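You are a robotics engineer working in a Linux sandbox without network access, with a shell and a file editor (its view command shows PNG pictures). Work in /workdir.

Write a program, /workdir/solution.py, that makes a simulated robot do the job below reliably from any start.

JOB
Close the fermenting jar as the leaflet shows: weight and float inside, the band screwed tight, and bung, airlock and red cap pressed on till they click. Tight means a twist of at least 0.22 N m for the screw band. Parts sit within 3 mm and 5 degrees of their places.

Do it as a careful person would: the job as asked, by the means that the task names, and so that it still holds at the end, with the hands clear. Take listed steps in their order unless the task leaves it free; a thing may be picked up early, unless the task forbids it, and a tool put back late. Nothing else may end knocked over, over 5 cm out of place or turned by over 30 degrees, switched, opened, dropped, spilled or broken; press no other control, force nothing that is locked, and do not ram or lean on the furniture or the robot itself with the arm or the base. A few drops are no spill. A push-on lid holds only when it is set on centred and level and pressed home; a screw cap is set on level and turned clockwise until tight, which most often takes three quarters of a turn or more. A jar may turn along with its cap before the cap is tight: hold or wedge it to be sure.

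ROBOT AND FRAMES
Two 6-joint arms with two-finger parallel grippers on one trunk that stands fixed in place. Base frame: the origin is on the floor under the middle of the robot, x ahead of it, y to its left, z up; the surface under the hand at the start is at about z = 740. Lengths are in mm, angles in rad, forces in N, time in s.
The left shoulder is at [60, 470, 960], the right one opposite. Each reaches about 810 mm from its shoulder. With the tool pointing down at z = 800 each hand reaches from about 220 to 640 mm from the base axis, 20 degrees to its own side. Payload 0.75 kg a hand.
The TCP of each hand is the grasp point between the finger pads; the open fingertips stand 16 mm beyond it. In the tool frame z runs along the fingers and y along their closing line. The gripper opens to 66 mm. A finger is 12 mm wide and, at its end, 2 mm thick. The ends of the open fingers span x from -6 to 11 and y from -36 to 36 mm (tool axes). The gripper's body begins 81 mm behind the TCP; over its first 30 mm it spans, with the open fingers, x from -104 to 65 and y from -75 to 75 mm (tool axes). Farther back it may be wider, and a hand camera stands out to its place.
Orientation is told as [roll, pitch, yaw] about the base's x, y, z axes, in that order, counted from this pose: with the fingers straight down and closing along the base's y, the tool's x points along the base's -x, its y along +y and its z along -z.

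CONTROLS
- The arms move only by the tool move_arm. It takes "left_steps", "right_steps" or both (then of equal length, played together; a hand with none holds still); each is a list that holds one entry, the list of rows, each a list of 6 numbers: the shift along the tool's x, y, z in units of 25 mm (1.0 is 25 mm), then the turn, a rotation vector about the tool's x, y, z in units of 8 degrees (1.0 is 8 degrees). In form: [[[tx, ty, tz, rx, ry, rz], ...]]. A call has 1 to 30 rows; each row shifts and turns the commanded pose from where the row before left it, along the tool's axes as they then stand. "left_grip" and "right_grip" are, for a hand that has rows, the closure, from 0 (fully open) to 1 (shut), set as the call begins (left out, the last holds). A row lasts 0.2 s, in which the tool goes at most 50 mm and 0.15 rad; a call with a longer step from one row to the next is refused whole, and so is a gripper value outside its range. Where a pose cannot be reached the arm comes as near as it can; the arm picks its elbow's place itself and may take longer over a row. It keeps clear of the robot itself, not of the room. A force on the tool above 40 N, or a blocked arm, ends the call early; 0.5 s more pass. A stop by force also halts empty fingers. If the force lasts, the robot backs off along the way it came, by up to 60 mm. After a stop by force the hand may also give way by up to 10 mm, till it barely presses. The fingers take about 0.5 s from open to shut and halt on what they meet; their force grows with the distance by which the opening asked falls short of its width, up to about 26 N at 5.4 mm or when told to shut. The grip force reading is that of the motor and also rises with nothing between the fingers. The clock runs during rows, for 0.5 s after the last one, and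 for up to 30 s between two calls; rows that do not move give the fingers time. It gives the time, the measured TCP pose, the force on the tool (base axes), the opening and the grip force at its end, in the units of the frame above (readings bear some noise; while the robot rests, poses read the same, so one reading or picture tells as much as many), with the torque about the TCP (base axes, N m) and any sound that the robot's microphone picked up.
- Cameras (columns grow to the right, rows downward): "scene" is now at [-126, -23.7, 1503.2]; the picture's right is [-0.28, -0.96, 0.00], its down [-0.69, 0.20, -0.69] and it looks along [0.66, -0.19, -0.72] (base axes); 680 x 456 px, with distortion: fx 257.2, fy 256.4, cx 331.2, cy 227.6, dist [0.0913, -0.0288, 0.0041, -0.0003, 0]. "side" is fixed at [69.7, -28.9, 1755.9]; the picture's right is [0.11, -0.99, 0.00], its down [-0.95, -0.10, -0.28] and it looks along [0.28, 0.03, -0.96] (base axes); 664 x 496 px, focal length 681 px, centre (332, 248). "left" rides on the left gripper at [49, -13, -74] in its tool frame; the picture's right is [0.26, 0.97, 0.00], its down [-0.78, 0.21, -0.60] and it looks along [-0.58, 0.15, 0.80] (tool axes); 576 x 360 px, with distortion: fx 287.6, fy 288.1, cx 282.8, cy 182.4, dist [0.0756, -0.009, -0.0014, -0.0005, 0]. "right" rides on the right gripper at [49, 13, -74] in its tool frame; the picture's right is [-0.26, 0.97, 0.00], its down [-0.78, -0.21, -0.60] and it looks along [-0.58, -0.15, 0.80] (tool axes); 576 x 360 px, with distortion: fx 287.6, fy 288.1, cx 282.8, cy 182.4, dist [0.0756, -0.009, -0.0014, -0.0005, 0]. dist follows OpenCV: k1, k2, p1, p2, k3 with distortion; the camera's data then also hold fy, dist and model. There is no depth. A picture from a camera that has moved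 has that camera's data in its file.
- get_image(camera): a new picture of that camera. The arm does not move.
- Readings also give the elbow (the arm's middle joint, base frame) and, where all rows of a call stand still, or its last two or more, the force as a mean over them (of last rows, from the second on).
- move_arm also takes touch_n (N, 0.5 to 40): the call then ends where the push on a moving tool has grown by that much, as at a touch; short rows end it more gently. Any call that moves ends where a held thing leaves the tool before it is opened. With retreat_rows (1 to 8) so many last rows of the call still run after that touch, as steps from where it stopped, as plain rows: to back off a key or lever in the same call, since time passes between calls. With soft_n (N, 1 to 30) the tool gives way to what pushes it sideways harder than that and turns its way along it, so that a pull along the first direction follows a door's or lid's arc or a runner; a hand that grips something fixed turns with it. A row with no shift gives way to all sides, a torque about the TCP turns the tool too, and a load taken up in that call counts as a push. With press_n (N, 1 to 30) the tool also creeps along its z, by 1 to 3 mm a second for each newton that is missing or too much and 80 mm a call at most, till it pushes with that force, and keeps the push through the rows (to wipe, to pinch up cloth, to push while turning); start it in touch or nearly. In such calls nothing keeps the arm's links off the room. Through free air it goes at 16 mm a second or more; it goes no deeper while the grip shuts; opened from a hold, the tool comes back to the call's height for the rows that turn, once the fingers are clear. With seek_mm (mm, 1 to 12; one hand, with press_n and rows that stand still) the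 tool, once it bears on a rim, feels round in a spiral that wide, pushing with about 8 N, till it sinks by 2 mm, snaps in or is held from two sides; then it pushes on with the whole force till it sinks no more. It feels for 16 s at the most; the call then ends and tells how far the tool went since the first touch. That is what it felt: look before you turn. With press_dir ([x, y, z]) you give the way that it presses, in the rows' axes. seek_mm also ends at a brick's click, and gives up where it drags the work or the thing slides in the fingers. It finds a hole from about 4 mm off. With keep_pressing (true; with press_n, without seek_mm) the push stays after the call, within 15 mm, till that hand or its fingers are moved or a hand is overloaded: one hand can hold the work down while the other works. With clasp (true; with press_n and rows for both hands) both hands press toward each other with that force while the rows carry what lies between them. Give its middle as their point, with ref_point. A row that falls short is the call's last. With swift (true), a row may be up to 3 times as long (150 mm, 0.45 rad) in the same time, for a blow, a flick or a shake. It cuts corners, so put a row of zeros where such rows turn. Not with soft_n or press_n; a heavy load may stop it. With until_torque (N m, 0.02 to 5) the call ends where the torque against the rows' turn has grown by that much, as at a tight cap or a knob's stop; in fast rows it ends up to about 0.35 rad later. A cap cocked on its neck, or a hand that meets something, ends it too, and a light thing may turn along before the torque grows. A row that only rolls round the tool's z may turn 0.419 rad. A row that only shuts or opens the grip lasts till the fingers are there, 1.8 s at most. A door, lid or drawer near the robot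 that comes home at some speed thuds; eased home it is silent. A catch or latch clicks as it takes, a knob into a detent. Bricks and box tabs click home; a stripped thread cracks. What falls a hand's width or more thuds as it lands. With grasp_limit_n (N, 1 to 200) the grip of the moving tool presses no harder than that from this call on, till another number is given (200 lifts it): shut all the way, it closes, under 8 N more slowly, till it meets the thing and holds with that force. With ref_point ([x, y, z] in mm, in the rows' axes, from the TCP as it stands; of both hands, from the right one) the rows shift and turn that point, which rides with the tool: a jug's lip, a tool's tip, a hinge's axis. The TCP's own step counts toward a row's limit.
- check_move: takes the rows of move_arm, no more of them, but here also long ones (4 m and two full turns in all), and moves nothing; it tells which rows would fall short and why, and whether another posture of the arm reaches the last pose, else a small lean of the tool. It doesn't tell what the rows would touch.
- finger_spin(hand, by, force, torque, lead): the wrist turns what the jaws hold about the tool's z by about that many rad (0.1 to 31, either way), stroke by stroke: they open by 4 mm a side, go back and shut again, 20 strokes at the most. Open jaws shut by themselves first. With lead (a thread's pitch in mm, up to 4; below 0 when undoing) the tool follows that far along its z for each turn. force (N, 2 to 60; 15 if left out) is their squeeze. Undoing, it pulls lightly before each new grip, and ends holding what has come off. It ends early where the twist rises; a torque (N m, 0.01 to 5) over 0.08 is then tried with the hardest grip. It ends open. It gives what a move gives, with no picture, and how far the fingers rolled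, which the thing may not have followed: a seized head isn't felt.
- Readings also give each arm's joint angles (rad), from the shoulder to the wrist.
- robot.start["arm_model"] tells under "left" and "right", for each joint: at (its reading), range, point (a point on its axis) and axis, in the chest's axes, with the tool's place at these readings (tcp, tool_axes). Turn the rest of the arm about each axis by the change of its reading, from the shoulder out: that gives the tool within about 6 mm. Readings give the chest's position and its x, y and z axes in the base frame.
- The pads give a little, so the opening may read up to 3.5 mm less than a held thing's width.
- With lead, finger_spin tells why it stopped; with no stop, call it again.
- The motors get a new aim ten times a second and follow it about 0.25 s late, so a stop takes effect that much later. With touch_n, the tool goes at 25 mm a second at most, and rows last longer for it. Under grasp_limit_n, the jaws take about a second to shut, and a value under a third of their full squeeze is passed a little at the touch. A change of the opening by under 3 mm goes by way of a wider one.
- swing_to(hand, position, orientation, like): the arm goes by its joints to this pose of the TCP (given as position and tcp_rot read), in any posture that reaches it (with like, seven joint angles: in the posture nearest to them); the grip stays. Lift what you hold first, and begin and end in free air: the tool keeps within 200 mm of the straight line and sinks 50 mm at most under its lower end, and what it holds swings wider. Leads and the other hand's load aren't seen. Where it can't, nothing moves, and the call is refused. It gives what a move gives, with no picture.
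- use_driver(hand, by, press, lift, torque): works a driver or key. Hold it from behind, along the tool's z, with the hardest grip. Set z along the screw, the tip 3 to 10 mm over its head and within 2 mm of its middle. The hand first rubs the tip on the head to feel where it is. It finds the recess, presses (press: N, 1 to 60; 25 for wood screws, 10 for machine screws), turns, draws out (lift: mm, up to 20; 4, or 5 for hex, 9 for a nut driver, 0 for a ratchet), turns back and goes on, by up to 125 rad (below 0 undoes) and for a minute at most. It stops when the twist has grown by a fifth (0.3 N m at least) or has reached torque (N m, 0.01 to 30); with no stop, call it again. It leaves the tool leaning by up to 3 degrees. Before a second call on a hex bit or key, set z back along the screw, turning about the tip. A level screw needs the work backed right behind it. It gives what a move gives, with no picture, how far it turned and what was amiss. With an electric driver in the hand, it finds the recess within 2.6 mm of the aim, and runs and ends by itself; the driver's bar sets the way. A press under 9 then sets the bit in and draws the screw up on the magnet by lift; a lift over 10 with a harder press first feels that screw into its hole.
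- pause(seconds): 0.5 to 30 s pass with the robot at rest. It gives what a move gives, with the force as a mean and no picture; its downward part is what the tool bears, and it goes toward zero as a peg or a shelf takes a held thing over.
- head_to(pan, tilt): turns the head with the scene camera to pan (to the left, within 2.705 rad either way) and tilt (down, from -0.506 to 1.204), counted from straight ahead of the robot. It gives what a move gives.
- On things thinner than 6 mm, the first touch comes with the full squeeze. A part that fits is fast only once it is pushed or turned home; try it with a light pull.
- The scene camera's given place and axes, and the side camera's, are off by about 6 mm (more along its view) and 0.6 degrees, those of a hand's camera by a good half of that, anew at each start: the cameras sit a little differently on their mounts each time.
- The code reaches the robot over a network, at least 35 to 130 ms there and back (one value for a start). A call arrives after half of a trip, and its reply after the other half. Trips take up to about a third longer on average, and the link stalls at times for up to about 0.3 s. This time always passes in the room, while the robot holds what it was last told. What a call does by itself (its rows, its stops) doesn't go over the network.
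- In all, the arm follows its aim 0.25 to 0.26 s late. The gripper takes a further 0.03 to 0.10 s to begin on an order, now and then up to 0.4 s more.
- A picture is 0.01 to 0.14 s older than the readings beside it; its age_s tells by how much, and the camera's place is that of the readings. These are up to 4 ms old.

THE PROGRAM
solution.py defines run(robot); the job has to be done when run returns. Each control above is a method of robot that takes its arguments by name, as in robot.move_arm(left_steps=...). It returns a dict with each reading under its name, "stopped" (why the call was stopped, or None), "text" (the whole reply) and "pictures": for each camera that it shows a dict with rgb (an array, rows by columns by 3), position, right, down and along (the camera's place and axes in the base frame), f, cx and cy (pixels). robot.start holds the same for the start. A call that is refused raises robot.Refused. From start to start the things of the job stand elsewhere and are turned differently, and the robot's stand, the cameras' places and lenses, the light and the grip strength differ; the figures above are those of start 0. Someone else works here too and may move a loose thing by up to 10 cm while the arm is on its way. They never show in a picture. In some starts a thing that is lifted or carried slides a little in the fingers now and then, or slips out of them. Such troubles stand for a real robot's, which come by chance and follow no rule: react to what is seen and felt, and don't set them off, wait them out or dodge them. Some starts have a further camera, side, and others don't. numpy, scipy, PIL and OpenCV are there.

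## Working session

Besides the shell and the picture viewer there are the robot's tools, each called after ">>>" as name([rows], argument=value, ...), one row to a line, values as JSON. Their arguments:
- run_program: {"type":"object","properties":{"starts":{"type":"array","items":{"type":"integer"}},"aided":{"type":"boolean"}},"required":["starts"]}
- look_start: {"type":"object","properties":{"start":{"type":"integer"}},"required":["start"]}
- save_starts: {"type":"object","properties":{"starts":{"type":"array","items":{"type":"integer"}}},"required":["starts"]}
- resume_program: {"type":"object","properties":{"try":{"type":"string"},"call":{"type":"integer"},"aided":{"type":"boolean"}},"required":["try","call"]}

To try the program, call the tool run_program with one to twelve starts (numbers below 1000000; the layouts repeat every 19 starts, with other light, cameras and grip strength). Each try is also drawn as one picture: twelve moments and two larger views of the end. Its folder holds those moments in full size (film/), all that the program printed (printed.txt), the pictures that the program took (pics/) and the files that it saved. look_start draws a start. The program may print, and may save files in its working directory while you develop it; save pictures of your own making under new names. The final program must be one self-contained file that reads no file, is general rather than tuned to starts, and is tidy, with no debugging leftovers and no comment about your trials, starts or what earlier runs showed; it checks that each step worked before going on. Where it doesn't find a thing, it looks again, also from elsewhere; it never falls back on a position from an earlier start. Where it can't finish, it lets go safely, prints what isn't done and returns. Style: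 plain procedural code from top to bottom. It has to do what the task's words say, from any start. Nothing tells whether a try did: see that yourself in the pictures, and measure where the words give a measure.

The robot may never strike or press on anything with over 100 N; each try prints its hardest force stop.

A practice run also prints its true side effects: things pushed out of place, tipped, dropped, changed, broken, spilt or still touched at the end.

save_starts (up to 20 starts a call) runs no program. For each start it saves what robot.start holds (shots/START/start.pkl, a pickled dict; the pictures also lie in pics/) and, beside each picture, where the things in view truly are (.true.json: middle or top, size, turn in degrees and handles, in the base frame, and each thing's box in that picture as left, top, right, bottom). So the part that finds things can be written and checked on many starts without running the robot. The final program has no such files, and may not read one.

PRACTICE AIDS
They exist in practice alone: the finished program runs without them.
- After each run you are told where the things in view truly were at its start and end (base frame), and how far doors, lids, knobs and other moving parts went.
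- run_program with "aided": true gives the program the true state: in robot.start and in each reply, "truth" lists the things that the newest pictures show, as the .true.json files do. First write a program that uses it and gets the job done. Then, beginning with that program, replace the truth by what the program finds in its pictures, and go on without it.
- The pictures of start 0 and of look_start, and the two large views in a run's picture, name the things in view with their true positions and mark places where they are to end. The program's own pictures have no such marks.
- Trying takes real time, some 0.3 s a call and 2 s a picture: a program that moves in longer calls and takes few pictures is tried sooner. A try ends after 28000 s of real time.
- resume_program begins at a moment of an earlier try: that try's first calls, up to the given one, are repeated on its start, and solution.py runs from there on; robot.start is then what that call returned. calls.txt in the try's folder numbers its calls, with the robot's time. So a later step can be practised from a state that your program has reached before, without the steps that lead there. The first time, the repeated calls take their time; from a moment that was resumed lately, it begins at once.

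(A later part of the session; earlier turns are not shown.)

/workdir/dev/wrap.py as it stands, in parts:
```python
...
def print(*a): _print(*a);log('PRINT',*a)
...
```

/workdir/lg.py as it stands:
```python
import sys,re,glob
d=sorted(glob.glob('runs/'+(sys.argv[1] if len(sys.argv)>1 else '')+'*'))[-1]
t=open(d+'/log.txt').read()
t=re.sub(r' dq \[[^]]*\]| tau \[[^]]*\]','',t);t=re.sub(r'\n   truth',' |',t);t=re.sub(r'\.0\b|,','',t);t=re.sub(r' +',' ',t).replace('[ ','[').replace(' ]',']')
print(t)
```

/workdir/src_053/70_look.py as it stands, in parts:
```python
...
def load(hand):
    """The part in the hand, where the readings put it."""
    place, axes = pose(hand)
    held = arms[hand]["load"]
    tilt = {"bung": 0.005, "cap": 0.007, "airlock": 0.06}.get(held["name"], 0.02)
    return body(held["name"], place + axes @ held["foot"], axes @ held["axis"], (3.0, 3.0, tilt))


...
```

```bash
cd /workdir && cat src/80_work.py
```

```text
# ---------------------------------------------------------------- handling the parts

def lower(hand, target, ref=TIP, step=4.0, patience=2, **options):
    """Feel the way down. Ends at a sound or where the hand is held up; tells how much is left."""
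    stalls, heard = 0, sounds()
    for _ in range(30):
        before = where(hand, ref)
        miss = target - before
        if miss[2] > -0.8 or stalls >= patience or sounds() != heard:
            break
        miss[2] = max(miss[2], -step) + stalls * max(miss[2], -step / 2)
        nudge(hand, miss, ref, learn=False, **options)
        stalls = stalls + 1 if before[2] - where(hand, ref)[2] < 0.4 else 0
    return where(hand, ref)[2] - target[2]


def stand_off(hand, point, lean, roll=0.0):
    """From here the hand's camera has a clear view of the point."""
    camera = forward(hand, inverse(hand, point, lean, roll))[1] @ (arms[hand]["mount"]["place"] * [1, 0, 1] - TIP)
    return point + at_height(0.43 * camera, 30)


def measure(views, guesses):
    """Note where a thing is, from guesses that are nearly right."""
    part = recognise(views, guesses)
    if part["match"] < 0.35:
        lose(part["name"])
    things[part["name"]] = part
    return part


def inspect(hand, name, lean, roll=0.0):
    """Look at a thing from close by, with the hand turned as for picking it up."""
    part, top = things[name], bulk(things[name])[0]
    make_way(hand, top)
    spot = stand_off(hand, top, lean, roll) - 60 * ahead(hand, top) * (name == "jar")
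    spot[2] = max(spot[2], TABLE_Z + 12 + hurdle(np.array([spot, top]), 55, name).max())
    jar = things["jar"]["foot"]
    beside_jar = name != "jar" and not on_jar(part) and apart(spot, jar) < 115
    if beside_jar:
        spot += (115 - apart(spot, jar)) * unit(at_height(spot - jar, 0))
    travel(hand, spot, lean, roll, opening=FULL_OPENING)
    guesses = [body(name, part["foot"], part["axis"])]
    if toppled(part):
        middle = part["foot"] + np.mean(girth(name)) * part["axis"]
        guesses += [each for fallen in (False, True) for each in postures(name, middle, fallen)]
    views = [look(hand)]
    measure(views, guesses)
    if name == "jar" and fitted():
        things[name] = fit(views, search(views, stack(), 6), len(stack()))[0]


def pick(hand, name, lean, roll=0.0):
    """Bring the fingers over the thing, take a last look at it, go down round it and shut them."""
    part, (_, width, opening, squeeze) = things[name], GRASP[name]
    beyond = 6 * np.sin(lean) * ahead(hand, part["foot"]) - 3 * np.cos(lean) * UP
    above = at_height(grasp_point(part) + beyond, bulk(part)[0][2] + 10 + 25 * abs(np.sin(lean) * np.sin(roll)))
    if where(hand)[2] > above[2] + 28:
        move(hand, at_height(above, where(hand)[2]), lean, roll, opening=opening)
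    move(hand, above + 4 * UP, lean, roll, opening=opening)
    if name != "jar":
        settle(hand, above, within=1.5)
        part = measure([look(hand)], [part])
    tip = grasp_point(part) + beyond
    tip[2] = max(tip[2], ground(tip) + 6)
    settle(hand, at_height(tip, above[2]), within=0.6 if opening - width < 8 else 1.2)
    if lower(hand, tip, step=9) > 3 + 2 * toppled(part) or abs(grip(hand, 0, squeeze) - width) > 4:
        missed_grasps.append((name, hand, lean))
        grip(hand, opening)
        rise(hand, 25)
        lose(name)
    keep_load(hand, part)
    if toppled(part):
        gripped = arms[hand]["load"]
        gripped.update(foot=gripped["foot"] * [1, 0, 1], axis=unit(gripped["axis"] * [1, 0, 1]))


def check_hold(hand):
    name = held(hand)
    if name and reading(hand, "grip_width") < GRASP[name][1] - 7:
        things[name] = body(name, at_height(where(hand), ground(where(hand))))
        arms[hand]["load"] = None
        lose(name)


def let_go(hand):
    """Open the fingers and lift them clear of the thing."""
    part = things[held(hand)] = load(hand)
    arms[hand]["load"] = None
    grip(hand, GRASP[part["name"]][2])
    rise(hand, bulk(part)[0][2] - where(hand)[2] + (32 if part["name"] == "weight" else 18))


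def set_down(hand):
    """Put what the hand holds on a free spot."""
    check_hold(hand)
    foot, lean, roll = free_spot(hand)
    make_way(hand, foot)
    travel(hand, foot + 30 * UP, lean, roll, arms[hand]["load"]["foot"])
    check_hold(hand)
    left = lower(hand, foot - UP, arms[hand]["load"]["foot"])
    keep_load(hand, dict(load(hand), foot=load(hand)["foot"] - (left - 1) * UP))
    let_go(hand)


def fetch(name):
    """Pick a part up so that it can be held upright, and give the hand that has it."""
    for _ in range(7):
        hand, lean, roll = best_way(name)
        expected = things[name]["axis"]
        inspect(hand, name, lean, roll)
        if things[name]["axis"] @ expected > np.cos(0.15):
            pick(hand, name, lean, roll)
            rise(hand, 25)
            check_hold(hand)
            if lean != 0 and upright(hand, 0)[0] < FLATTEST_LEAN + 0.1 and (name in SLENDER or not toppled(things[name])):
                return hand
            set_down(hand)
    raise RuntimeError(f"the {name} could not be taken upright")


def arrange_jar():
    """If need be, carry the jar, just clear of the table, to where the hands can do the remaining steps."""
    if not loose() or ("band" in done and "screwing" not in done):
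        return
    route, hand, lean = best_place()
    if hand is None:
        return
    park(OTHER[hand])
    inspect(hand, "jar", lean)
    pick(hand, "jar", lean)
    hold = at_height(where(hand) - things["jar"]["foot"], where(hand)[2])
    nudge(hand, 12 * UP)
    for place in route:
        check_hold(hand)
        move(hand, hold + at_height(place, 12), lean, step=14)
    lower(hand, hold + at_height(route[-1], -1), step=5)
    let_go(hand)
    things["jar"] = body("jar", at_height(route[-1], TABLE_Z))


def seat_of(name, parts):
    support = parts[SEAT[name][0]]
    if name == "float":
        return support["foot"] + size("airlock")[1] * support["axis"] - SEAT[name][2] * UP
    return support["foot"] + (level(name) - level(support["name"])) * support["axis"]


def upright(hand, to_go):
    """Lean and roll at which the part in the hand stands upright once it is lowered that far."""
    x, y, z = arms[hand]["load"]["axis"]
    lean = np.arctan2(np.hypot(x, y), -z) + 0.7 * to_go / apart(where(hand), SHOULDER[hand])
    return lean, float(np.clip(np.arctan2(y, -x), -0.4, 0.4))


def take_aim(hand, name):
    """Measure the part in the hand and its seat; gives the seat and the part's foot in tool axes.
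    A tall part may have swung or slid far between the fingers."""
    check_hold(hand)
    part, tip, tall = load(hand), where(hand), size(name)[1] > 40
    swings = [turn(angle * pose(hand)[1][:, 1]) for angle in (0, -0.14, 0.14)[:1 + 2 * tall]]
    slides = np.arange(0, size(name)[1] - GRASP[name][0], 13)
    parts = observe(hand, [dict(part, foot=tip + each @ (part["foot"] - slide * UP - tip), axis=each @ part["axis"])
                           for each in swings for slide in slides])
    if parts[name]["match"] < 0.35:
        raise RuntimeError(f"the {name} has shifted in the fingers")
    keep_load(hand, parts[name])
    return seat_of(name, parts), arms[hand]["load"]["foot"]


def bring_over(hand, name):
    """Carry the part to over its seat, with the other hand watching."""
    entrance = things["jar"]["foot"] + (level(name) + SEAT[name][2]) * UP
    if apart(where(OTHER[hand]), entrance) < 150:
        watch(OTHER[hand])
    travel(hand, stand_off(hand, entrance, LEANS[0]), *upright(hand, 0), ref=arms[hand]["load"]["foot"])
    watch(OTHER[hand])
    return take_aim(hand, name)


def insert(hand, name):
    """Line the part up just over its seat and lower it till it has entered; gives seat and foot.
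    If it is held up more than once, it is tried a little to each side."""
    entry, sides = SEAT[name][2], [1.5 * (k > 1) * about(2, 2.4 * k)[0] for k in range(8)]
    seat, ref = bring_over(hand, name)
    if name == "airlock":
        grip(hand, 0, 1.5 * LIGHT_SQUEEZE)
    for _ in range(len(sides)):
        if apart(where(hand, ref), seat) > 6 or load(hand)["axis"][2] < np.cos(0.045):
            move(hand, seat + (entry + 16) * UP, *upright(hand, min(entry, 12) + 16), ref, step=15)
            settle(hand, seat + (entry + 9) * UP, ref, within=2.5)
        settle(hand, seat + (entry + 4) * UP, ref, within=1.0)
        seat, ref = take_aim(hand, name)
        if apart(where(hand, ref), seat) < 4 and load(hand)["axis"][2] > np.cos(0.06):
            seat = seat + sides.pop(0)
            settle(hand, seat + (entry + 3) * UP, ref, within=0.6)
            if lower(hand, seat + (entry - 6) * UP, ref, step=3.5) < 2.8:
                return seat, ref
            nudge(hand, 4 * UP, ref, learn=False)
    raise RuntimeError(f"the {name} could not be brought into its seat")


def seated(name, lift=0.0):
    """A guess at the part in its place."""
    foot = things["jar"]["foot"] + (level(name) + lift) * UP
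    return body(name, foot, slack=(3.0, 3.0, {"bung": 0.005, "airlock": 0.05}.get(name, 0.02)))


def observe_seated(hand, name):
    """Measure the jar with a part that was let go on it."""
    parts = observe(hand, [seated(name), dict(seated(name), foot=things[name]["foot"])])
    if parts[name]["match"] < 0.35 and name != "band":
        if name in done:
            done.remove(name)
        lose(name)
    things[name] = parts[name]
    return parts


def is_seated(hand, name):
    """Look whether a part that was let go on the jar sits in its place, or only waits for its click."""
    watch(hand, 75, [name])
    watch(OTHER[hand])
    parts = observe_seated(hand, name)
    miss = parts[name]["foot"] - seat_of(name, parts)
    return (np.hypot(*miss[:2]) < (1.8 if name == "weight" else 4) and parts[name]["axis"][2] > np.cos(0.085)
            and abs(miss[2]) < (6 if name in ("bung", "airlock") else 2.8))


def put_on(name):
    """Fetch a part and set it in its place; gives the hand that did it."""
    if neighbour := in_the_way(name):
        set_down(fetch(neighbour))
    hand = fetch(name)
    seat, ref = insert(hand, name)
    if lower(hand, seat + RELEASE[name] * UP, ref, step=8 if name in ("weight", "float") else 3.5) > 4:
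        rise(hand, 25)
        raise RuntimeError(f"the {name} was held up in its seat")
    if name == "weight":
        settle(hand, seat + RELEASE[name] * UP, ref, within=0.7)
    let_go(hand)
    return hand


def fit_part(name):
    """Bring a part to its place, unless it is there already, and see that it sits."""
    if on_jar(things[name]) and is_seated(best_way(name)[0], name):
        return
    caught = name == "float" and on_jar(things[name]) and things[name]["foot"][2] < stack_top(fitted()) - 30
    if not is_seated(free_float() if caught else put_on(name), name):
        raise RuntimeError(f"the {name} does not sit in its place")


def touch_band(hand, roll):
    """Set the fingertips on the band's top, with the tool on the band's axis."""
    watch(OTHER[hand], 235)
    top = things["jar"]["foot"] + (level("band") + size("band")[1]) * UP
    travel(hand, top + 28 * UP, 0.0, attitude(hand)[1], ON_AXIS, opening=50)
    move(hand, top + 24 * UP, 0.0, roll, ON_AXIS)
    band = observe(hand, [body("band", top - (size("band")[1] + 2) * UP)])["band"]
    top = band["foot"] + size("band")[1] * UP
    move(hand, top + 12 * UP, 0.0, roll, ON_AXIS)
    settle(hand, top + 5 * UP, ON_AXIS, within=0.6)
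    if not 1 < lower(hand, top - 4 * UP, ON_AXIS, step=3, patience=3) < 7:
        raise RuntimeError("the fingertips did not come to rest on the band")


def twist(hand, q, angle, push):
    """Turn the tool on clockwise from the joints q while it pushes down; gives the torque in N m.
    The tool then gives way to its tipping moment, so that both fingertips come to bear."""
    q[5] += SIDE[hand] * angle
    aim = aim_for(hand, q, push=push)
    play(hand, [aim] * 3)
    torque = reading(hand, "wrist_torque")
    rates = np.array([row_between(hand, q, q + step) for step in np.eye(6) * 1e-5]).T / 1e-5
    q += np.linalg.solve(rates, np.eye(6)[3]) * 0.05 * (torque @ pose(hand)[1][:, 0])
    strain = SIDE[hand] * (aim[5] - joints(hand)[5]) * STIFFNESS[5] / 1000
    return (strain + torque[2]) / 2


def stroke(hand, roll, idle):
    """Turn the band from that roll of the tool on, and tighten it once it is snug. Tells whether
    it is tight. The list idle gathers the torques of the freely running band."""
    touch_band(hand, roll)
    q, tight = planar(hand, where(hand, ON_AXIS), ON_AXIS), 0
    for push in (11, 20, 22):
        twist(hand, q, 0.0, push)
    for _ in np.arange(roll, 2.1, 0.3):
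        torque = twist(hand, q, 0.3, 22)
        if torque > np.median(idle) + SNUG:
            for _ in range(8):
                tight += tight < 2 and twist(hand, q, 0.06, 29) > np.median(idle) + TIGHT
            break
        idle.append(torque)
    twist(hand, q, -0.03, 22)
    twist(hand, q, 0.0, 0)
    rise(hand, 30)
    return tight == 2


def screw_band():
    """Turn the band with the fingertips on its top, till it is tight. Their push holds the jar against the table."""
    hand = max(SIDE, key=lambda each: screwing_ease(each, things["jar"]["foot"]))
    idle = [0.1] * 3
    if not any(stroke(hand, roll, idle) for roll in (-2.9, -2.9, -0.9, -0.4)):
        raise RuntimeError("the band did not come tight")
    done.append("screwing")
    if not is_seated(hand, "band"):
        done.remove("screwing")
        raise RuntimeError("the band is not screwed down")


def pressing_hand(z, lean):
    jar = things["jar"]["foot"]
    return max(SIDE, key=lambda hand: min(spare_reach(hand, jar, z, lean), 60) - apart(jar, SHOULDER[hand]) / 100)


def press_bung():
    """Take the bung by its sides, under the airlock, and push it down till it clicks."""
    height, width, opening, _ = GRASP["bung"]
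    lean, clicks = 1.1, link["clicks"]
    tip = things["jar"]["foot"] + (level("bung") + height + 2) * UP
    hand = pressing_hand(tip[2], lean)
    back = 10 * UP - 60 * ahead(hand, tip)
    watch(OTHER[hand])
    travel(hand, at_height(tip + back, stack_top(fitted()) + 20), 0.8, opening=FULL_OPENING)
    move(hand, tip + back, lean)
    bung = observe(hand)["bung"]
    tip = bung["foot"] + (height + 2.5) * UP + 4 * ahead(hand, tip)
    move(hand, tip + UP, lean, step=15, opening=opening)
    settle(hand, tip, within=0.6)
    link["bung in doubt"] = False
    if abs(grip(hand, 0, LIGHT_SQUEEZE) - width) < 4 and link["clicks"] == clicks:
        lower(hand, where(hand) - 12 * UP, step=2.5, patience=4)
    grip(hand, FULL_OPENING)
    move(hand, tip + back, lean, learn=False)
    move(hand, at_height(tip + back, stack_top(fitted()) + 20), 0.8)


def hover(name):
    """Bring the fingertips of a hand just over the top of a part on the jar; gives that hand and top."""
    jar, height = things["jar"]["foot"], stack_top(fitted())
    hand = pressing_hand(height + 20, LEANS[0])
    lean = next((each for each in LEANS if spare_reach(hand, jar, height + 20, each) > 25), LEANS[-1])
    watch(OTHER[hand])
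    travel(hand, stand_off(hand, at_height(jar, height), lean), lean, opening=FULL_OPENING)
    part = observe_seated(hand, name)[name]
    top = part["foot"] + size(name)[1] * part["axis"]
    move(hand, top + 18 * UP, lean, ref=HEEL, opening=CLICKING.get(name, 4.0))
    for gap in (13, 9, 6):
        settle(hand, top + gap * UP, HEEL, within=0.2 * gap)
    return hand, top


def free_float():
    """Push a float that has caught on the airlock's rim inward and down; gives the hand that did it."""
    hand, top = hover("float")
    nudge(hand, 4 * unit(at_height(things["jar"]["foot"] - top, 0)) - 9 * UP, HEEL, learn=False)
    rise(hand, 25)
    return hand


def press_top(name):
    """Tap the part's top with the fingertips, a little harder each time. Tells whether it made a sound."""
    before = sounds()
    hand, top = hover(name)
    for depth in (*np.arange(-2.8, 3, 0.7), *range(3, 12)):
        if sounds() != before:
            break
        settle(hand, top + 6 * UP, HEEL, within=0.7 if name == "airlock" else 1.2)
        start = planar(hand, where(hand, HEEL), HEEL)
        down = start + np.eye(6)[1] * (top[2] - depth - where(hand, HEEL)[2]) / levers(hand, start, HEEL)[2, 1]
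        drive(hand, [start, (start + down) / 2, down - np.eye(6)[1] * 1e-4, down, start], learn=False)
    rise(hand, 25)
    return sounds() != before


def secure():
    """Press until each clicking part that is fitted has clicked. What pops loose is the bung, as a rule."""
    wanted = [name for name in CLICKING if name in done]
    for _ in range(8):
        if link["clicks"] - link["pops"] >= len(wanted):
            return
        if link["bung in doubt"] and len(wanted) > 1:
            press_bung()
        else:
            link["bung in doubt"] = False
            if not press_top(wanted[-1]):
                link["bung in doubt"] = True
    raise RuntimeError(f"not all of these have clicked: {', '.join(wanted)}")
```

```bash
cd /workdir && cat mk.sh && cat dev/wrap.py && ./mk.sh && awk 'length>120 {print FILENAME": "FNR": "length}' src/*.py; python3 -m pyflakes solution.py 2>&1 | head; python3 -m pycodestyle --max-line-length=120 solution.py 2>&1 | head -30
```

```text
#!/bin/bash
cd /workdir; cat src/*.py "$@" > solution.py; python3 -c "import ast;ast.parse(open('solution.py').read())"; grep -n "^ *while " solution.py; wc -l solution.py


# ======================= dev wrapper
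import pickle, time, traceback, faulthandler
T0=time.time();LIMIT=3000;_WD=open('watchdog.txt','w')
def _dog():
    faulthandler.dump_traceback_later(240,exit=True,file=_WD)
    if time.time()-T0>LIMIT: raise SystemExit('dev time limit')
np.set_printoptions(precision=1,suppress=True,linewidth=200)
REC=[];TRUTH={};DRV=[]
def log(*a):
    with open('log.txt','a') as f: _print(*a,file=f)
def _note(r):
    for t in r.get('truth') or []:
        if t['name'].split()[0] in('fermenting','pickling','airlock','screw','rubber'): TRUTH[t['name'].split()[-1]]=t
    if r.get('heard'): log('   >>>',r['heard'])
    if r.get('stopped'): log('   STOPPED',r['stopped'])
    ex=[l for l in r['text'].split('\n') if not l.startswith(('left_','right_','chest','head','clock','heard')) and 'pictures' not in r]
    if ex and 'left_position' in r: log('   TEXT',ex)
    return r
class _R:
    def __init__(s,r): s.r=r;s.start=r.start;s.Refused=r.Refused;s.n=0;_note(r.start)
    def __getattr__(s,k):
        def f(**a):
            _dog();s.n+=1;r=_note(getattr(s.r,k)(**a))
            if k=='get_image':
                c=a['camera'];REC.append(dict(n=s.n,cam=c,tag=TAG[-1],pic={k:v for k,v in r['pictures'][c].items() if k!='rgb'},last={k:v for k,v in link['reply'].items() if k not in('pictures','text','truth')},truth=dict(TRUTH),state=pickle.loads(pickle.dumps((arms,board,things,done)))))
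            return r
        return f
TAG=['']
_drive=drive
def drive(hand,path,*a,**k):
    q0=joints(hand);L=arms[hand]['lead'].copy();_drive(hand,path,*a,**k);DRV.append((hand,q0,np.array(path)[1:][-2:],L,joints(hand),k,TAG[-1]))
HT=dict(jar=135,weight=26,lid=18,band=18,bung=24,airlock=76,float=41,cap=12)
def tfoot(n): t=TRUTH[n];return np.array([*t['centre'][:2],t['foot_top_z'][0]])
def clock(): return '%.0f'%link['reply']['clock']
def _short(x):
    if isinstance(x,dict): return x.get('name','{}')
    if isinstance(x,(tuple,list)): return '('+' '.join(_short(y) for y in x[:4])+')'
    if isinstance(x,(float,np.floating)): return '%.2f'%x
    return str(x)
def _trace(name,enter=False):
    f=globals().get(name)
    if f is None: return
    def g(*a,**k):
        if enter: TAG.append(name+' '+' '.join(x for x in a if isinstance(x,str)));log(clock(),'#%d'%link['robot'].n,name,*map(_short,a))
        n0=link['robot'].n
        try: r=f(*a,**k)
        finally:
            if enter: TAG.pop()
        if not enter: log('     ',name,*[_short(x) for x in a if not isinstance(x,np.ndarray)],'->',_short(r),'[%d]'%(link['robot'].n-n0),*([reading(a[0],'wrist_force')] if name in('lower','twist') else []),*(['M%.2f'%(reading(a[0],'wrist_torque')@pose(a[0])[1][:,0])] if name=='twist' else []))
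        return r
    globals()[name]=g
for _n in 'survey arrange_jar do_step inspect pick bring_over is_seated touch_band set_down let_go take_stock press_bung press_top insert'.split(): _trace(_n,True)
for _n in 'lower settle grip twist best_place'.split(): _trace(_n)
_observe=observe
def observe(hand,extra=(),*a,**k):
    P=_observe(hand,extra,*a,**k);n=list(P)[-1];s=SEAT[n][0] if n in SEAT else n
    o='   obs#%d '%link['robot'].n+' '.join('%s%.0f'%(m[:2],p['match']*100) for m,p in P.items())
    mid=lambda m:P[m]['foot']+P[m]['axis']*HT[m]/2*[1,1,0]
    o+=f" {n}-{s} {mid(n)-mid(s)} tilt {np.degrees(P[n]['axis'][:2])}"
    if n in TRUTH and s in TRUTH: o+=f" TRUE {tfoot(n)-tfoot(s)} tilt {TRUTH[n]['tilt']} abs err {mid(s)-tfoot(s)}"
    log(o);return P
_find=find
def _say(p,n): return 'None' if not p else f"{p['foot']} ax {np.round(p['axis'],2).tolist()} m {p['match']:.2f} c {p.get('colour',0):.2f} mid {p['foot']+HT[n]/2*p['axis']}"
def _tr(n): return f"TRUE {TRUTH[n]['centre']} t{TRUTH[n]['tilt']}" if n in TRUTH else ''
def find(views,name):
    k=name in things;p=_find(views,name)
    if k or not p: log('   find',name,_say(p,name),_tr(name))
    return p
_inspect=inspect
def inspect(hand,name,*a):
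    _inspect(hand,name,*a);log('   saw',_say(things[name],name),_tr(name))
_measure=measure
def measure(views,guesses):
    p=_measure(views,guesses)
    if TAG[-1].startswith('pick'):
        a=ahead(views[0]['hand'],p['foot']);d=p['foot']-guesses[0]['foot'];log('   again',p['name'],np.array([d@a,d@np.cross(UP,a),d[2]]),'m %.2f'%p['match'],'err',p['foot']-tfoot(p['name']) if p['name'] in TRUTH else '')
    return p
_print=print
def print(*a): _print(*a);log('PRINT',*a)
_run=run
def run(robot):
    _dog()
    try: _run(_R(robot))
    except BaseException: log(traceback.format_exc())
    finally: log('END',clock(),'real %.0f'%(time.time()-T0));faulthandler.cancel_dump_traceback_later();pickle.dump((REC,DRV),open('rec.pkl','wb'))
def picture(c): return link['robot'].get_image(camera=c)['pictures'][c]
1641 solution.py
src/50_parts.py: 233: 126
src/50_parts.py: 234: 121
src/60_plan.py: 52: 129
src/60_plan.py: 106: 124
src/60_plan.py: 122: 124
src/60_plan.py: 132: 133
src/60_plan.py: 144: 121
src/60_plan.py: 162: 156
src/60_plan.py: 192: 124
src/70_look.py: 26: 122
src/80_work.py: 117: 122
python3.13: No module named pyflakes
python3.13: No module named pycodestyle
```

```bash
cd /workdir && cat dev/lg.py; ls; python3 dev/lg.py 053_start530 cap | head -70
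```

```text
# python3 dev/lg.py RUNGLOB step1,step2 : compact log of those steps
import sys,re,glob
for d in sorted(glob.glob('runs/'+sys.argv[1])):
    on=False;o=''
    for l in open(d+'/log.txt'):
        l=l.rstrip() or " "
        if 'do_step' in l and l[0].isdigit(): on=l.split()[-1] in sys.argv[2].split(',')
        if 'arrange_jar' in l and l[0].isdigit() and 'jar' in sys.argv[2].split(','): on=True
        if not on or (len(sys.argv)>3 and not re.search(sys.argv[3],l)): continue
        s=re.sub(r'\s+',' ',l.strip()).replace('[ ','[').replace(' ]',']').replace(' left','L').replace(' right','R').replace('. ',' ').replace('.]',']').replace(' -> ','>').replace('abs err','abs')
        if s.startswith('twist'): s=s.split('>')[1].split()[0]
        if s.startswith('settle'): s='s'+s.split('[')[1][:-1]+('' if 'True' in s else '!')
        o+=('\n' if l[0].isdigit() and 'let_go' not in l or 'obs#' in l or 'PRINT' in l else ' ')+s
    print('==',d[5:],o)
callno.py
cmdat.py
dev
lg.py
mk.sh
mont.py
pics
runs
rv.py
shots
solution.py
solution_051.py
src
src_042b
src_045
src_046
src_047
src_048
src_050
src_051
src_053
start0
tools_list.py
v
== 053_start530 
659 #432 do_step cap
659 #432 inspectR cap 0.90 0.00
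PRINT Trouble: theR arm was stopped on its way
666 #435 take_stock
675 #439 survey ()
675 #439 arrange_jar best_place>(() None None) [0]
675 #439 do_step cap
675 #439 inspectR cap 0.90 0.00 saw [331.3 -196.6 756.2] ax [0.0, -0.0, 1.0] m 0.67 c 0.00 mid [331.3 -196.6 762.2] TRUE [328.0, -203.0, 764.0] t0
682 #443 pickR cap 0.90 0.00 s4 again cap [-0.5 -0.4 -0.4] m 0.61 err [3.3 5.8 -2.2] s1 lowerR>0.53 [2] [-2.1 -1.7 -1.9] gripR 0 200>36.60 [1]
697 #454 insertR cap
697 #454 bring_overR cap
obs#460 ja91 we74 li68 ba88 bu73 ai78 fl81 ca86 cap-airlock [-16.5 -33.3 104.7] tilt [0.1 0.3] TRUE [-17 -32 105] tilt 0 abs [-1.5 5.3 -1] s1 s2
obs#466 ja89 we72 li71 ba88 bu75 ai79 fl83 ca80 cap-airlock [0.7 0.1 80.3] tilt [-0.1 -0.3] TRUE [0 1 80] tilt 1 abs [-1.9 4.5 -0.6] s1 lowerR>0.78 [3] [-7 -12.6 -3] lowerR>0.28 [0] [-7 -12.6 -3] 720 #470 let_goR gripR 54>53.60 [1]
725 #472 is_seatedR cap
obs#475 ja92 we74 li76 ba92 bu71 ai68 fl80 ca85 cap-airlock [-0.3 -0.3 68.8] tilt [-0.5 -0] TRUE [0 0 69] tilt 0 abs [-1.2 4.7 -1.6]
727 #475 press_top cap
obs#479 ja93 we73 li70 ba90 bu68 ai68 fl80 ca83 cap-airlock [0.2 0.3 68.5] tilt [0.8 -0.1] TRUE [0 0 69] tilt 0 abs [-0.3 3.3 -1.2] s0 s1 s0 s0 >>> snap END 748 real 1085
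```

```bash
cd /workdir && sed -n 428,440p runs/053_start530/calls.txt | cut -c1-400; python3 - <<'E'
import pickle,numpy as np
np.set_printoptions(precision=3,suppress=True,linewidth=200)
REC,DRV=pickle.load(open('runs/053_start530/rec.pkl','rb'))
idx=[i for i,d in enumerate(DRV) if d[-1].startswith('take_stock')]
for d in DRV[idx[0]-6:idx[0]+6]:
    print(d[0],d[-1],'q0',d[1],'goal',d[2][-1],'miss',d[2][-1]-d[4])
E
```

```text
428 655.9 s move_arm
429 657.3 s move_arm
430 659.2 s move_arm
431 659.3 s get_image
432 659.5 s get_image
433 663.0 s move_arm
434 664.8 s move_arm
435 665.8 s swing_to
436 666.6 s swing_to
437 669.7 s move_arm
438 673.3 s move_arm
439 674.9 s pause
440 678.8 s move_arm
left do_step float q0 [ 0.813 -0.001  1.852  0.016  0.801 -0.012] goal [ 0.813  0.018  1.852  0.019  0.797 -0.01 ] miss [-0.     0.002  0.007  0.002 -0.008  0.002]
left do_step float q0 [ 0.813  0.015  1.845  0.017  0.805 -0.012] goal [ 0.812  0.034  1.845  0.019  0.805 -0.01 ] miss [-0.001  0.001  0.002  0.002 -0.005  0.002]
left do_step float q0 [ 0.813  0.033  1.843  0.017  0.81  -0.012] goal [ 0.813  0.037  1.843  0.019  0.808 -0.01 ] miss [-0.     0.001  0.     0.002 -0.005  0.004]
left let_go left q0 [ 0.812  0.036  1.843  0.024  0.808 -0.017] goal [ 0.814 -0.015  1.843  0.019  0.802 -0.01 ] miss [-0.003 -0.004  0.001  0.002  0.001 -0.   ]
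left is_seated left float q0 [ 0.816 -0.011  1.842  0.017  0.801 -0.01 ] goal [ 0.815 -0.264  2.108  0.019  0.792 -0.03 ] miss [ 0.001 -0.01   0.001 -0.007  0.008  0.014]
right inspect right cap q0 [1.097 0.22  1.523 0.012 0.935 0.016] goal [ 0.762 -0.533  2.507  0.012  0.31   0.017] miss [ 0.     0.001  0.006  0.018 -0.009 -0.021]
left take_stock  q0 [ 0.813 -0.256  2.108  0.026  0.78  -0.044] goal [ 0.148 -0.407  2.     0.019  1.342 -0.03 ] miss [ 0.001 -0.    -0.012 -0.002  0.003  0.005]
right take_stock  q0 [ 0.757 -0.365  2.643  0.08   0.016 -0.056] goal [ 0.126 -0.414  2.004  0.012  1.394  0.015] miss [-0.001 -0.003 -0.001  0.002 -0.001 -0.002]
right inspect right cap q0 [ 0.128 -0.411  2.004  0.01   1.395  0.017] goal [ 0.762 -0.104  2.733  0.012 -0.345  0.017] miss [-0.005  0.007  0.002  0.01  -0.006 -0.007]
right inspect right cap q0 [ 0.767 -0.111  2.732  0.009 -0.339  0.019] goal [ 0.762  0.26   2.746  0.012 -0.722  0.017] miss [ 0.002  0.002 -0.002 -0.004  0.001  0.003]
right pick right cap q0 [ 0.761  0.258  2.748  0.016 -0.723  0.014] goal [ 0.768  0.386  2.57   0.012 -0.672  0.017] miss [ 0.002  0.003  0.002 -0.002  0.     0.003]
right pick right cap q0 [ 0.766  0.384  2.568  0.014 -0.672  0.014] goal [ 0.768  0.407  2.568  0.012 -0.693  0.017] miss [ 0.001 -0.003  0.     0.    -0.011  0.003]
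```

```bash
cd /workdir && for r in 045 046 047 048 049 050 051 052 053; do for d in runs/${r}_*; do t=$(grep -h '>>>' $d/log.txt 2>/dev/null | grep -v 'snap$' | sed 's/ *>>> *//' | sort | uniq -c | tr '\n' ';' | tr -s ' '); p=$(grep -h Trouble $d/printed.txt | sed 's/Trouble: //' | tr '\n' ';' | cut -c1-160); [ -n "$t$p" ] && echo "$(basename $d) [$t] $p"; done; done
```

```text
045_start0 [ 4 pop;] the jar is not where it should be;the jar is not where it should be;the jar is not where it should be;the airlock has shifted in the fingers;the airlock is not 
045_start3 [ 4 pop;] not all of these have clicked: bung, airlock, cap;
045_start5 [ 1 pop;] the weight does not sit in its place;the jar is not where it should be;the jar is not where it should be;the jar is not where it should be;the jar is not where 
045_start8 [ 3 pop;] the weight is not where it should be;
046_start192 [] the band is not where it should be;
046_start199 [] the left arm was stopped at the band;
046_start201 [] the weight does not sit in its place;
046_start202 [ 1 pop;] the band is not where it should be;the bung is not where it should be;
046_start203 [] the cap is not where it should be;
046_start204 [ 1 pop; 1 snap, pop;] 
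046_start205 [ 1 snap, pop;] the jar is not where it should be;
046_start206 [ 1 snap, pop;] the cap is not where it should be;
046_start207 [] the right arm was stopped on its way;the bung is not where it should be;the airlock is not where it should be;the airlock is not where it should be;the airlock 
046_start208 [] the left arm was stopped at the band;the float is not where it should be;
047_start192 [ 1 pop;] 
047_start207 [] the cap is not where it should be;
047_start214 [] the left arm was stopped on its way;the jar is not where it should be;not found: jar;not found: jar;not found: jar;
047_start216 [] the jar is not where it should be;
047_start219 [ 1 pop;] the lid is not where it should be;
047_start221 [] the bung is not where it should be;
047_start226 [] the bung has shifted in the fingers;the bung is not where it should be;
048_start207 [ 1 pop;] the airlock is not where it should be;the float does not sit in its place;the float is not where it should be;not found: float;not found: float;not found: float
048_start214 [] the weight is not where it should be;not found: weight;not found: weight;not found: weight;not found: weight;
048_start229 [ 1 pop;] the band is not where it should be;
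048_start239 [] the weight is not where it should be;
048_start241 [] the bung is not where it should be;
048_start243 [] the weight does not sit in its place;
048_start244 [ 1 pop;] 
048_start246 [] the jar is not where it should be;the fingertips did not come to rest on the band;
050_start214 [ 1 pop;] the jar is not where it should be;
050_start239 [] the float is not where it should be;
050_start307 [ 1 pop;] the jar is not where it should be;the cap could not be brought into its seat;
051_start404 [] the float is not where it should be;
051_start407 [] the float is not where it should be;
051_start410 [] the float is not where it should be;
051_start412 [] the weight is not where it should be;
051_start415 [] the cap is not where it should be;
052_start511 [] the airlock is not where it should be;the airlock is not where it should be;the airlock is not where it should be;the airlock is not where it should be;the righ
052_start514 [] the cap is not where it should be;
052_start517 [] the weight does not sit in its place;
053_start511 [] the weight is not where it should be;
053_start530 [] the right arm was stopped on its way;
053_start536 [] the float is not where it should be;
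053_start538 [] the float is not where it should be;
053_start540 [ 1 pop;] the lid is not where it should be;
053_start541 [] the cap is not where it should be;
053_start547 [ 1 pop;] 
```

```bash
cd /workdir; ls dev; ls runs | cut -c1-3 | uniq -c | tr '\n' ' ' | tr -s ' '; grep -l -i "left the\|leaves\|slipped" runs/*/log.txt | head -20
```

```text
base.py
cp.py
ctl.py
dry.py
e1.py
e10.py
e11.py
e12.py
e13.py
e14.py
e15.py
e16.py
e17.py
e18.py
e2.py
e3.py
e4.py
e5.py
e6.py
e7.py
e8.py
e9.py
ed.py
errfit.py
ev.py
fa.py
fing.py
hist.py
kfit.py
kin.py
layouts.py
lg.py
mock.py
mont.py
ob.py
off.py
oi.py
ov.py
pl.py
pnp.py
prof.py
q4.py
rd.py
rec.py
rel.py
resume.py
saw.py
saw2.py
sm.py
t1.py
t_plan.py
tc.py
td.py
tf.py
tl.py
tm.py
tp.py
tr.py
tv.py
tw.py
vis.py
wd.py
wrap.py
 1 002 4 003 2 004 1 005 1 006 1 007 1 008 1 009 1 010 1 011 1 012 1 013 1 014 1 015 1 016 1 017 1 018 1 019 1 020 1 021 1 022 1 023 1 024 1 025 1 026 1 027 1 028 1 029 1 030 3 031 1 032 1 033 6 034 12 035 3 036 2 037 1 038 1 039 12 040 2 041 6 042 4 043 2 044 6 045 12 046 12 047 12 048 2 049 12 050 12 051 12 052 12 053 runs/047_start214/log.txt
runs/048_start214/log.txt
```

```bash
cd /workdir && grep -h STOPPED runs/*/log.txt | sed 's/[0-9.]\+/N/g' | sort | uniq -c | sort -rn | head; grep -H STOPPED runs/0[345]*/log.txt | cut -c1-200 | head -40; grep -H thud runs/*/log.txt | head
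```

```text
      2 STOPPED stopped in row N (right hand): the force on the tool passed its limit at N N (the readings are from after the stop); the commanded pose is now the measured one
      2    STOPPED stopped in row N (left hand): the force on the tool passed its limit at N N (the readings are from after the stop); the commanded pose is now the measured one
      1    STOPPED stopped in row N (right hand): the held thing left the tool; the commanded pose is now the measured one
      1    STOPPED stopped in row N (right hand): the force on the tool passed its limit at N N (the readings are from after the stop); the commanded pose is now the measured one
      1    STOPPED stopped in row N (left hand): the held thing left the tool; the commanded pose is now the measured one
runs/046_start199/log.txt:   STOPPED stopped in row 3 (left hand): the force on the tool passed its limit at 40 N (the readings are from after the stop); the commanded pose is now the measured one
runs/046_start207/log.txt:   STOPPED stopped in row 4 (right hand): the force on the tool passed its limit at 40 N (the readings are from after the stop); the commanded pose is now the measured one
runs/046_start208/log.txt:   STOPPED stopped in row 3 (left hand): the force on the tool passed its limit at 40 N (the readings are from after the stop); the commanded pose is now the measured one
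runs/047_start214/log.txt:   STOPPED stopped in row 13 (left hand): the held thing left the tool; the commanded pose is now the measured one
runs/048_start214/log.txt:   STOPPED stopped in row 8 (right hand): the held thing left the tool; the commanded pose is now the measured one
runs/024_start0/log.txt:   >>> thud, thud, thud ['heard: thud, thud, thud']
runs/026_start0/log.txt:   >>> thud, thud ['heard: thud, thud']
```

```bash
cd /workdir && diff -rq src src_053; cat dev/ed.py; cat dev/dry.py | head -40; python3 dev/lg.py 050_start214 "place,weight" | cut -c1-330 | head -40
```

```text
import re,glob
def sub(f,a,b,n=1):
    f=glob.glob('/workdir/src/'+f+'*')[0] if f[0].isdigit() else f
    s=open(f).read();assert s.count(a)>=1,(f,a);assert n!=1 or s.count(a)==1,('many',f,a);open(f,'w').write(s.replace(a,b))
def fn(name,new):
    for f in glob.glob('/workdir/src/*.py'):
        s=open(f).read();m=re.search(r'^def '+name+r'\(.*?(?=^\S|\Z)',s,re.S|re.M)
        if m:
            new=new.strip('\n');open(f,'w').write(s[:m.start()]+(new+'\n\n\n' if new else '')+s[m.end():]);return
    raise KeyError(name)
# python3 dev/dry.py S... : dry run of solution.py (with the dev wrapper) on an ideal robot with stubbed vision
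import sys,os,glob,json,pickle,traceback,numpy as np
def layout(s):
    if s>=100:
        g=np.random.default_rng(s);T=layout(0);b=np.array(T['board']['centre'][:2]);a=np.radians(g.uniform(-20,15));M=np.array([[np.cos(a),-np.sin(a)],[np.sin(a),np.cos(a)]]);c=g.uniform([325,-305],[435,-40])
        for n in('weight','lid','band','float','cap','board'): T[n]['centre'][:2]=(c+M@(T[n]['centre'][:2]-b)).tolist()
        T['board']['yaw']+=np.degrees(a);out=lambda p:np.linalg.norm(np.maximum(np.abs((p-c)@M)-[80,125],0));P=[]
        for n,lo,hi,r in(('jar',[330,max(c[1]+135,0)],[540,min(c[1]+430,250)],35),('bung',[285,-400],[575,180],12),('airlock',[285,-400],[575,180],16)):
            for _ in range(999):
                p=g.uniform(lo,hi)
                if out(p)>r+25 and all(np.linalg.norm(p-q)>r+k+25 for q,k in P): break
            P.append((p,r));T[n]['centre'][:2]=p.tolist()
        return T
    T={}
    for f in glob.glob(f'/workdir/shots/{s}/pics/*.true.json')+glob.glob(f'/workdir/shots/{s}/*.true.json'):
        j=json.load(open(f));j=j['things'] if isinstance(j,dict) else j
        for t in j:
            if t['name'].split()[0] in('fermenting','pickling','airlock','screw','rubber'): T[t['name'].split()[-1]]=t
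    return T
STUB='''
look=lambda h:{"hand":h,"place":np.zeros(3),"drift":np.zeros(3)}
search=lambda v,p,*a,**k:[dict(x,score=x["axis"]@(things[x["name"]]["axis"] if not any(held(h) for h in SIDE) else UP)) for x in p]
fit=lambda v,p,*a,**k:[dict(x,match=1) for x in p]
def get_bearings():
    board['pose']=np.array([*T['board']['centre'][:2],np.radians(T['board']['yaw'])])
    for n in PROFILE: things[n]=body(n,[*T[n]['centre'][:2],T[n]['foot_top_z'][0]])
    if 'lost' in globals(): lost.clear()
    exec(os.environ.get('SETUP',''))
def find(views,name,*a,**k): return things[name]
_lo=lower
def lower(h,t,ref=TIP,**k): return _lo(h,t,ref,**k)+4*(ref is ON_AXIS)
'''
class Fake:
    class Refused(Exception): pass
    def __init__(s,G,st):
        s.G=G;s.q={h:G['inverse'](h,G['park_place'](h),.2) for h in G['SIDE']};s.w={h:66. for h in s.q};s.n=0;s.t=0;s.start=s.rep(pictures=st['pictures']);s.snapped=set()
    def rep(s,**k):
        r=dict(stopped=None,clock=s.t,text='',**k);G=s.G
        for h in s.q: r.update({h+'_position':G['forward'](h,s.q[h])[0],h+'_joint angles':np.insert(s.q[h],2,0),h+'_grip_width':s.w[h],h+'_wrist_torque':[0,0,.7*(s.q[h][5]*G['SIDE'][h]>-.3)],h+'_wrist_force':[0,0,0],h+'_finger_force':0})
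        return r
== 050_start214 
52 #30 do_step jar's place
52 #30 arrange_jar best_place>(([358.2 176.8] [332 76])L 0.50) [0]
52 #30 inspectL jar 0.50
PRINT Trouble: the jar is not where it should be
66 #32 take_stock
69 #33 survey () find jar [491.4 215.5 740] ax [-0.0, -0.0, 1.0] m 0.76 c 0.52 mid [491.3 215.4 807.5] TRUE [486.0, 216.0, 807.0] t0
79 #38 arrange_jar best_place>(([531.9 96.8] [412 60])L 0.50) [0]
86 #39 inspectL jar 0.50 saw [491.9 215 738.8] ax [-0.0, -0.0, 1.0] m 0.78 c 0.00 mid [491.7 214.9 806.3] TRUE [486.0, 216.0, 807.0] t0
89 #41 pickL jar 0.50 s1 lowerL>0.70 [3] [-0.1 1.1 -2.2] gripL 0 200>56.80 [1] lowerL>1.51 [6] [-2.9 2.2 -5.3] 113 #56 let_goL gripL 66>66.00 [1]
116 #58 do_step jar's place
116 #58 arrange_jar best_place>(() None None) [0]
116 #58 do_step weight
116 #58 inspectR weight 0.45 0.00 saw [346.8 -94.2 758.5] ax [0.0, 0.0, 1.0] m 0.78 c 0.00 mid [346.8 -94.2 771.5] TRUE [345.0, -95.0, 771.0] t0
127 #63 pickR weight 0.45 0.00 s1 again weight [-0.6 -0 0.4] m 0.75 err [1.5 0.3 0.9] s0 lowerR>0.20 [3] [0.4 3 -2.3] gripR 0 200>13.70 [1]
138 #71 insertR weight
138 #71 bring_overR weight
obs#76 ja66 we74 weight-jar [-18.3 -30.8 165.3] tilt [0.1 0.6] TRUE [-19 -31 165] tilt 0 abs [1.3 -0.2 1.2] s1 s1
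obs#81 ja78 we75 weight-jar [1.1 0.2 138.3] tilt [-0.6 -0.4] TRUE [0 0 137] tilt 1 abs [0.9 0.2 -1.3] s5 lowerR>0.73 [3] [-1.1 -2 -3.1] lowerR>0.22 [6] [-6.4 -9.1 -3.3] s1 169 #96 let_goR gripR 21>20.50 [1]
174 #99 is_seatedR weight
obs#102 ja79 we90 weight-jar [-0.1 0.5 99.7] tilt [-0.1 0.1] TRUE [-1 0 99] tilt 0 abs [0.8 0.3 -0.5]
```

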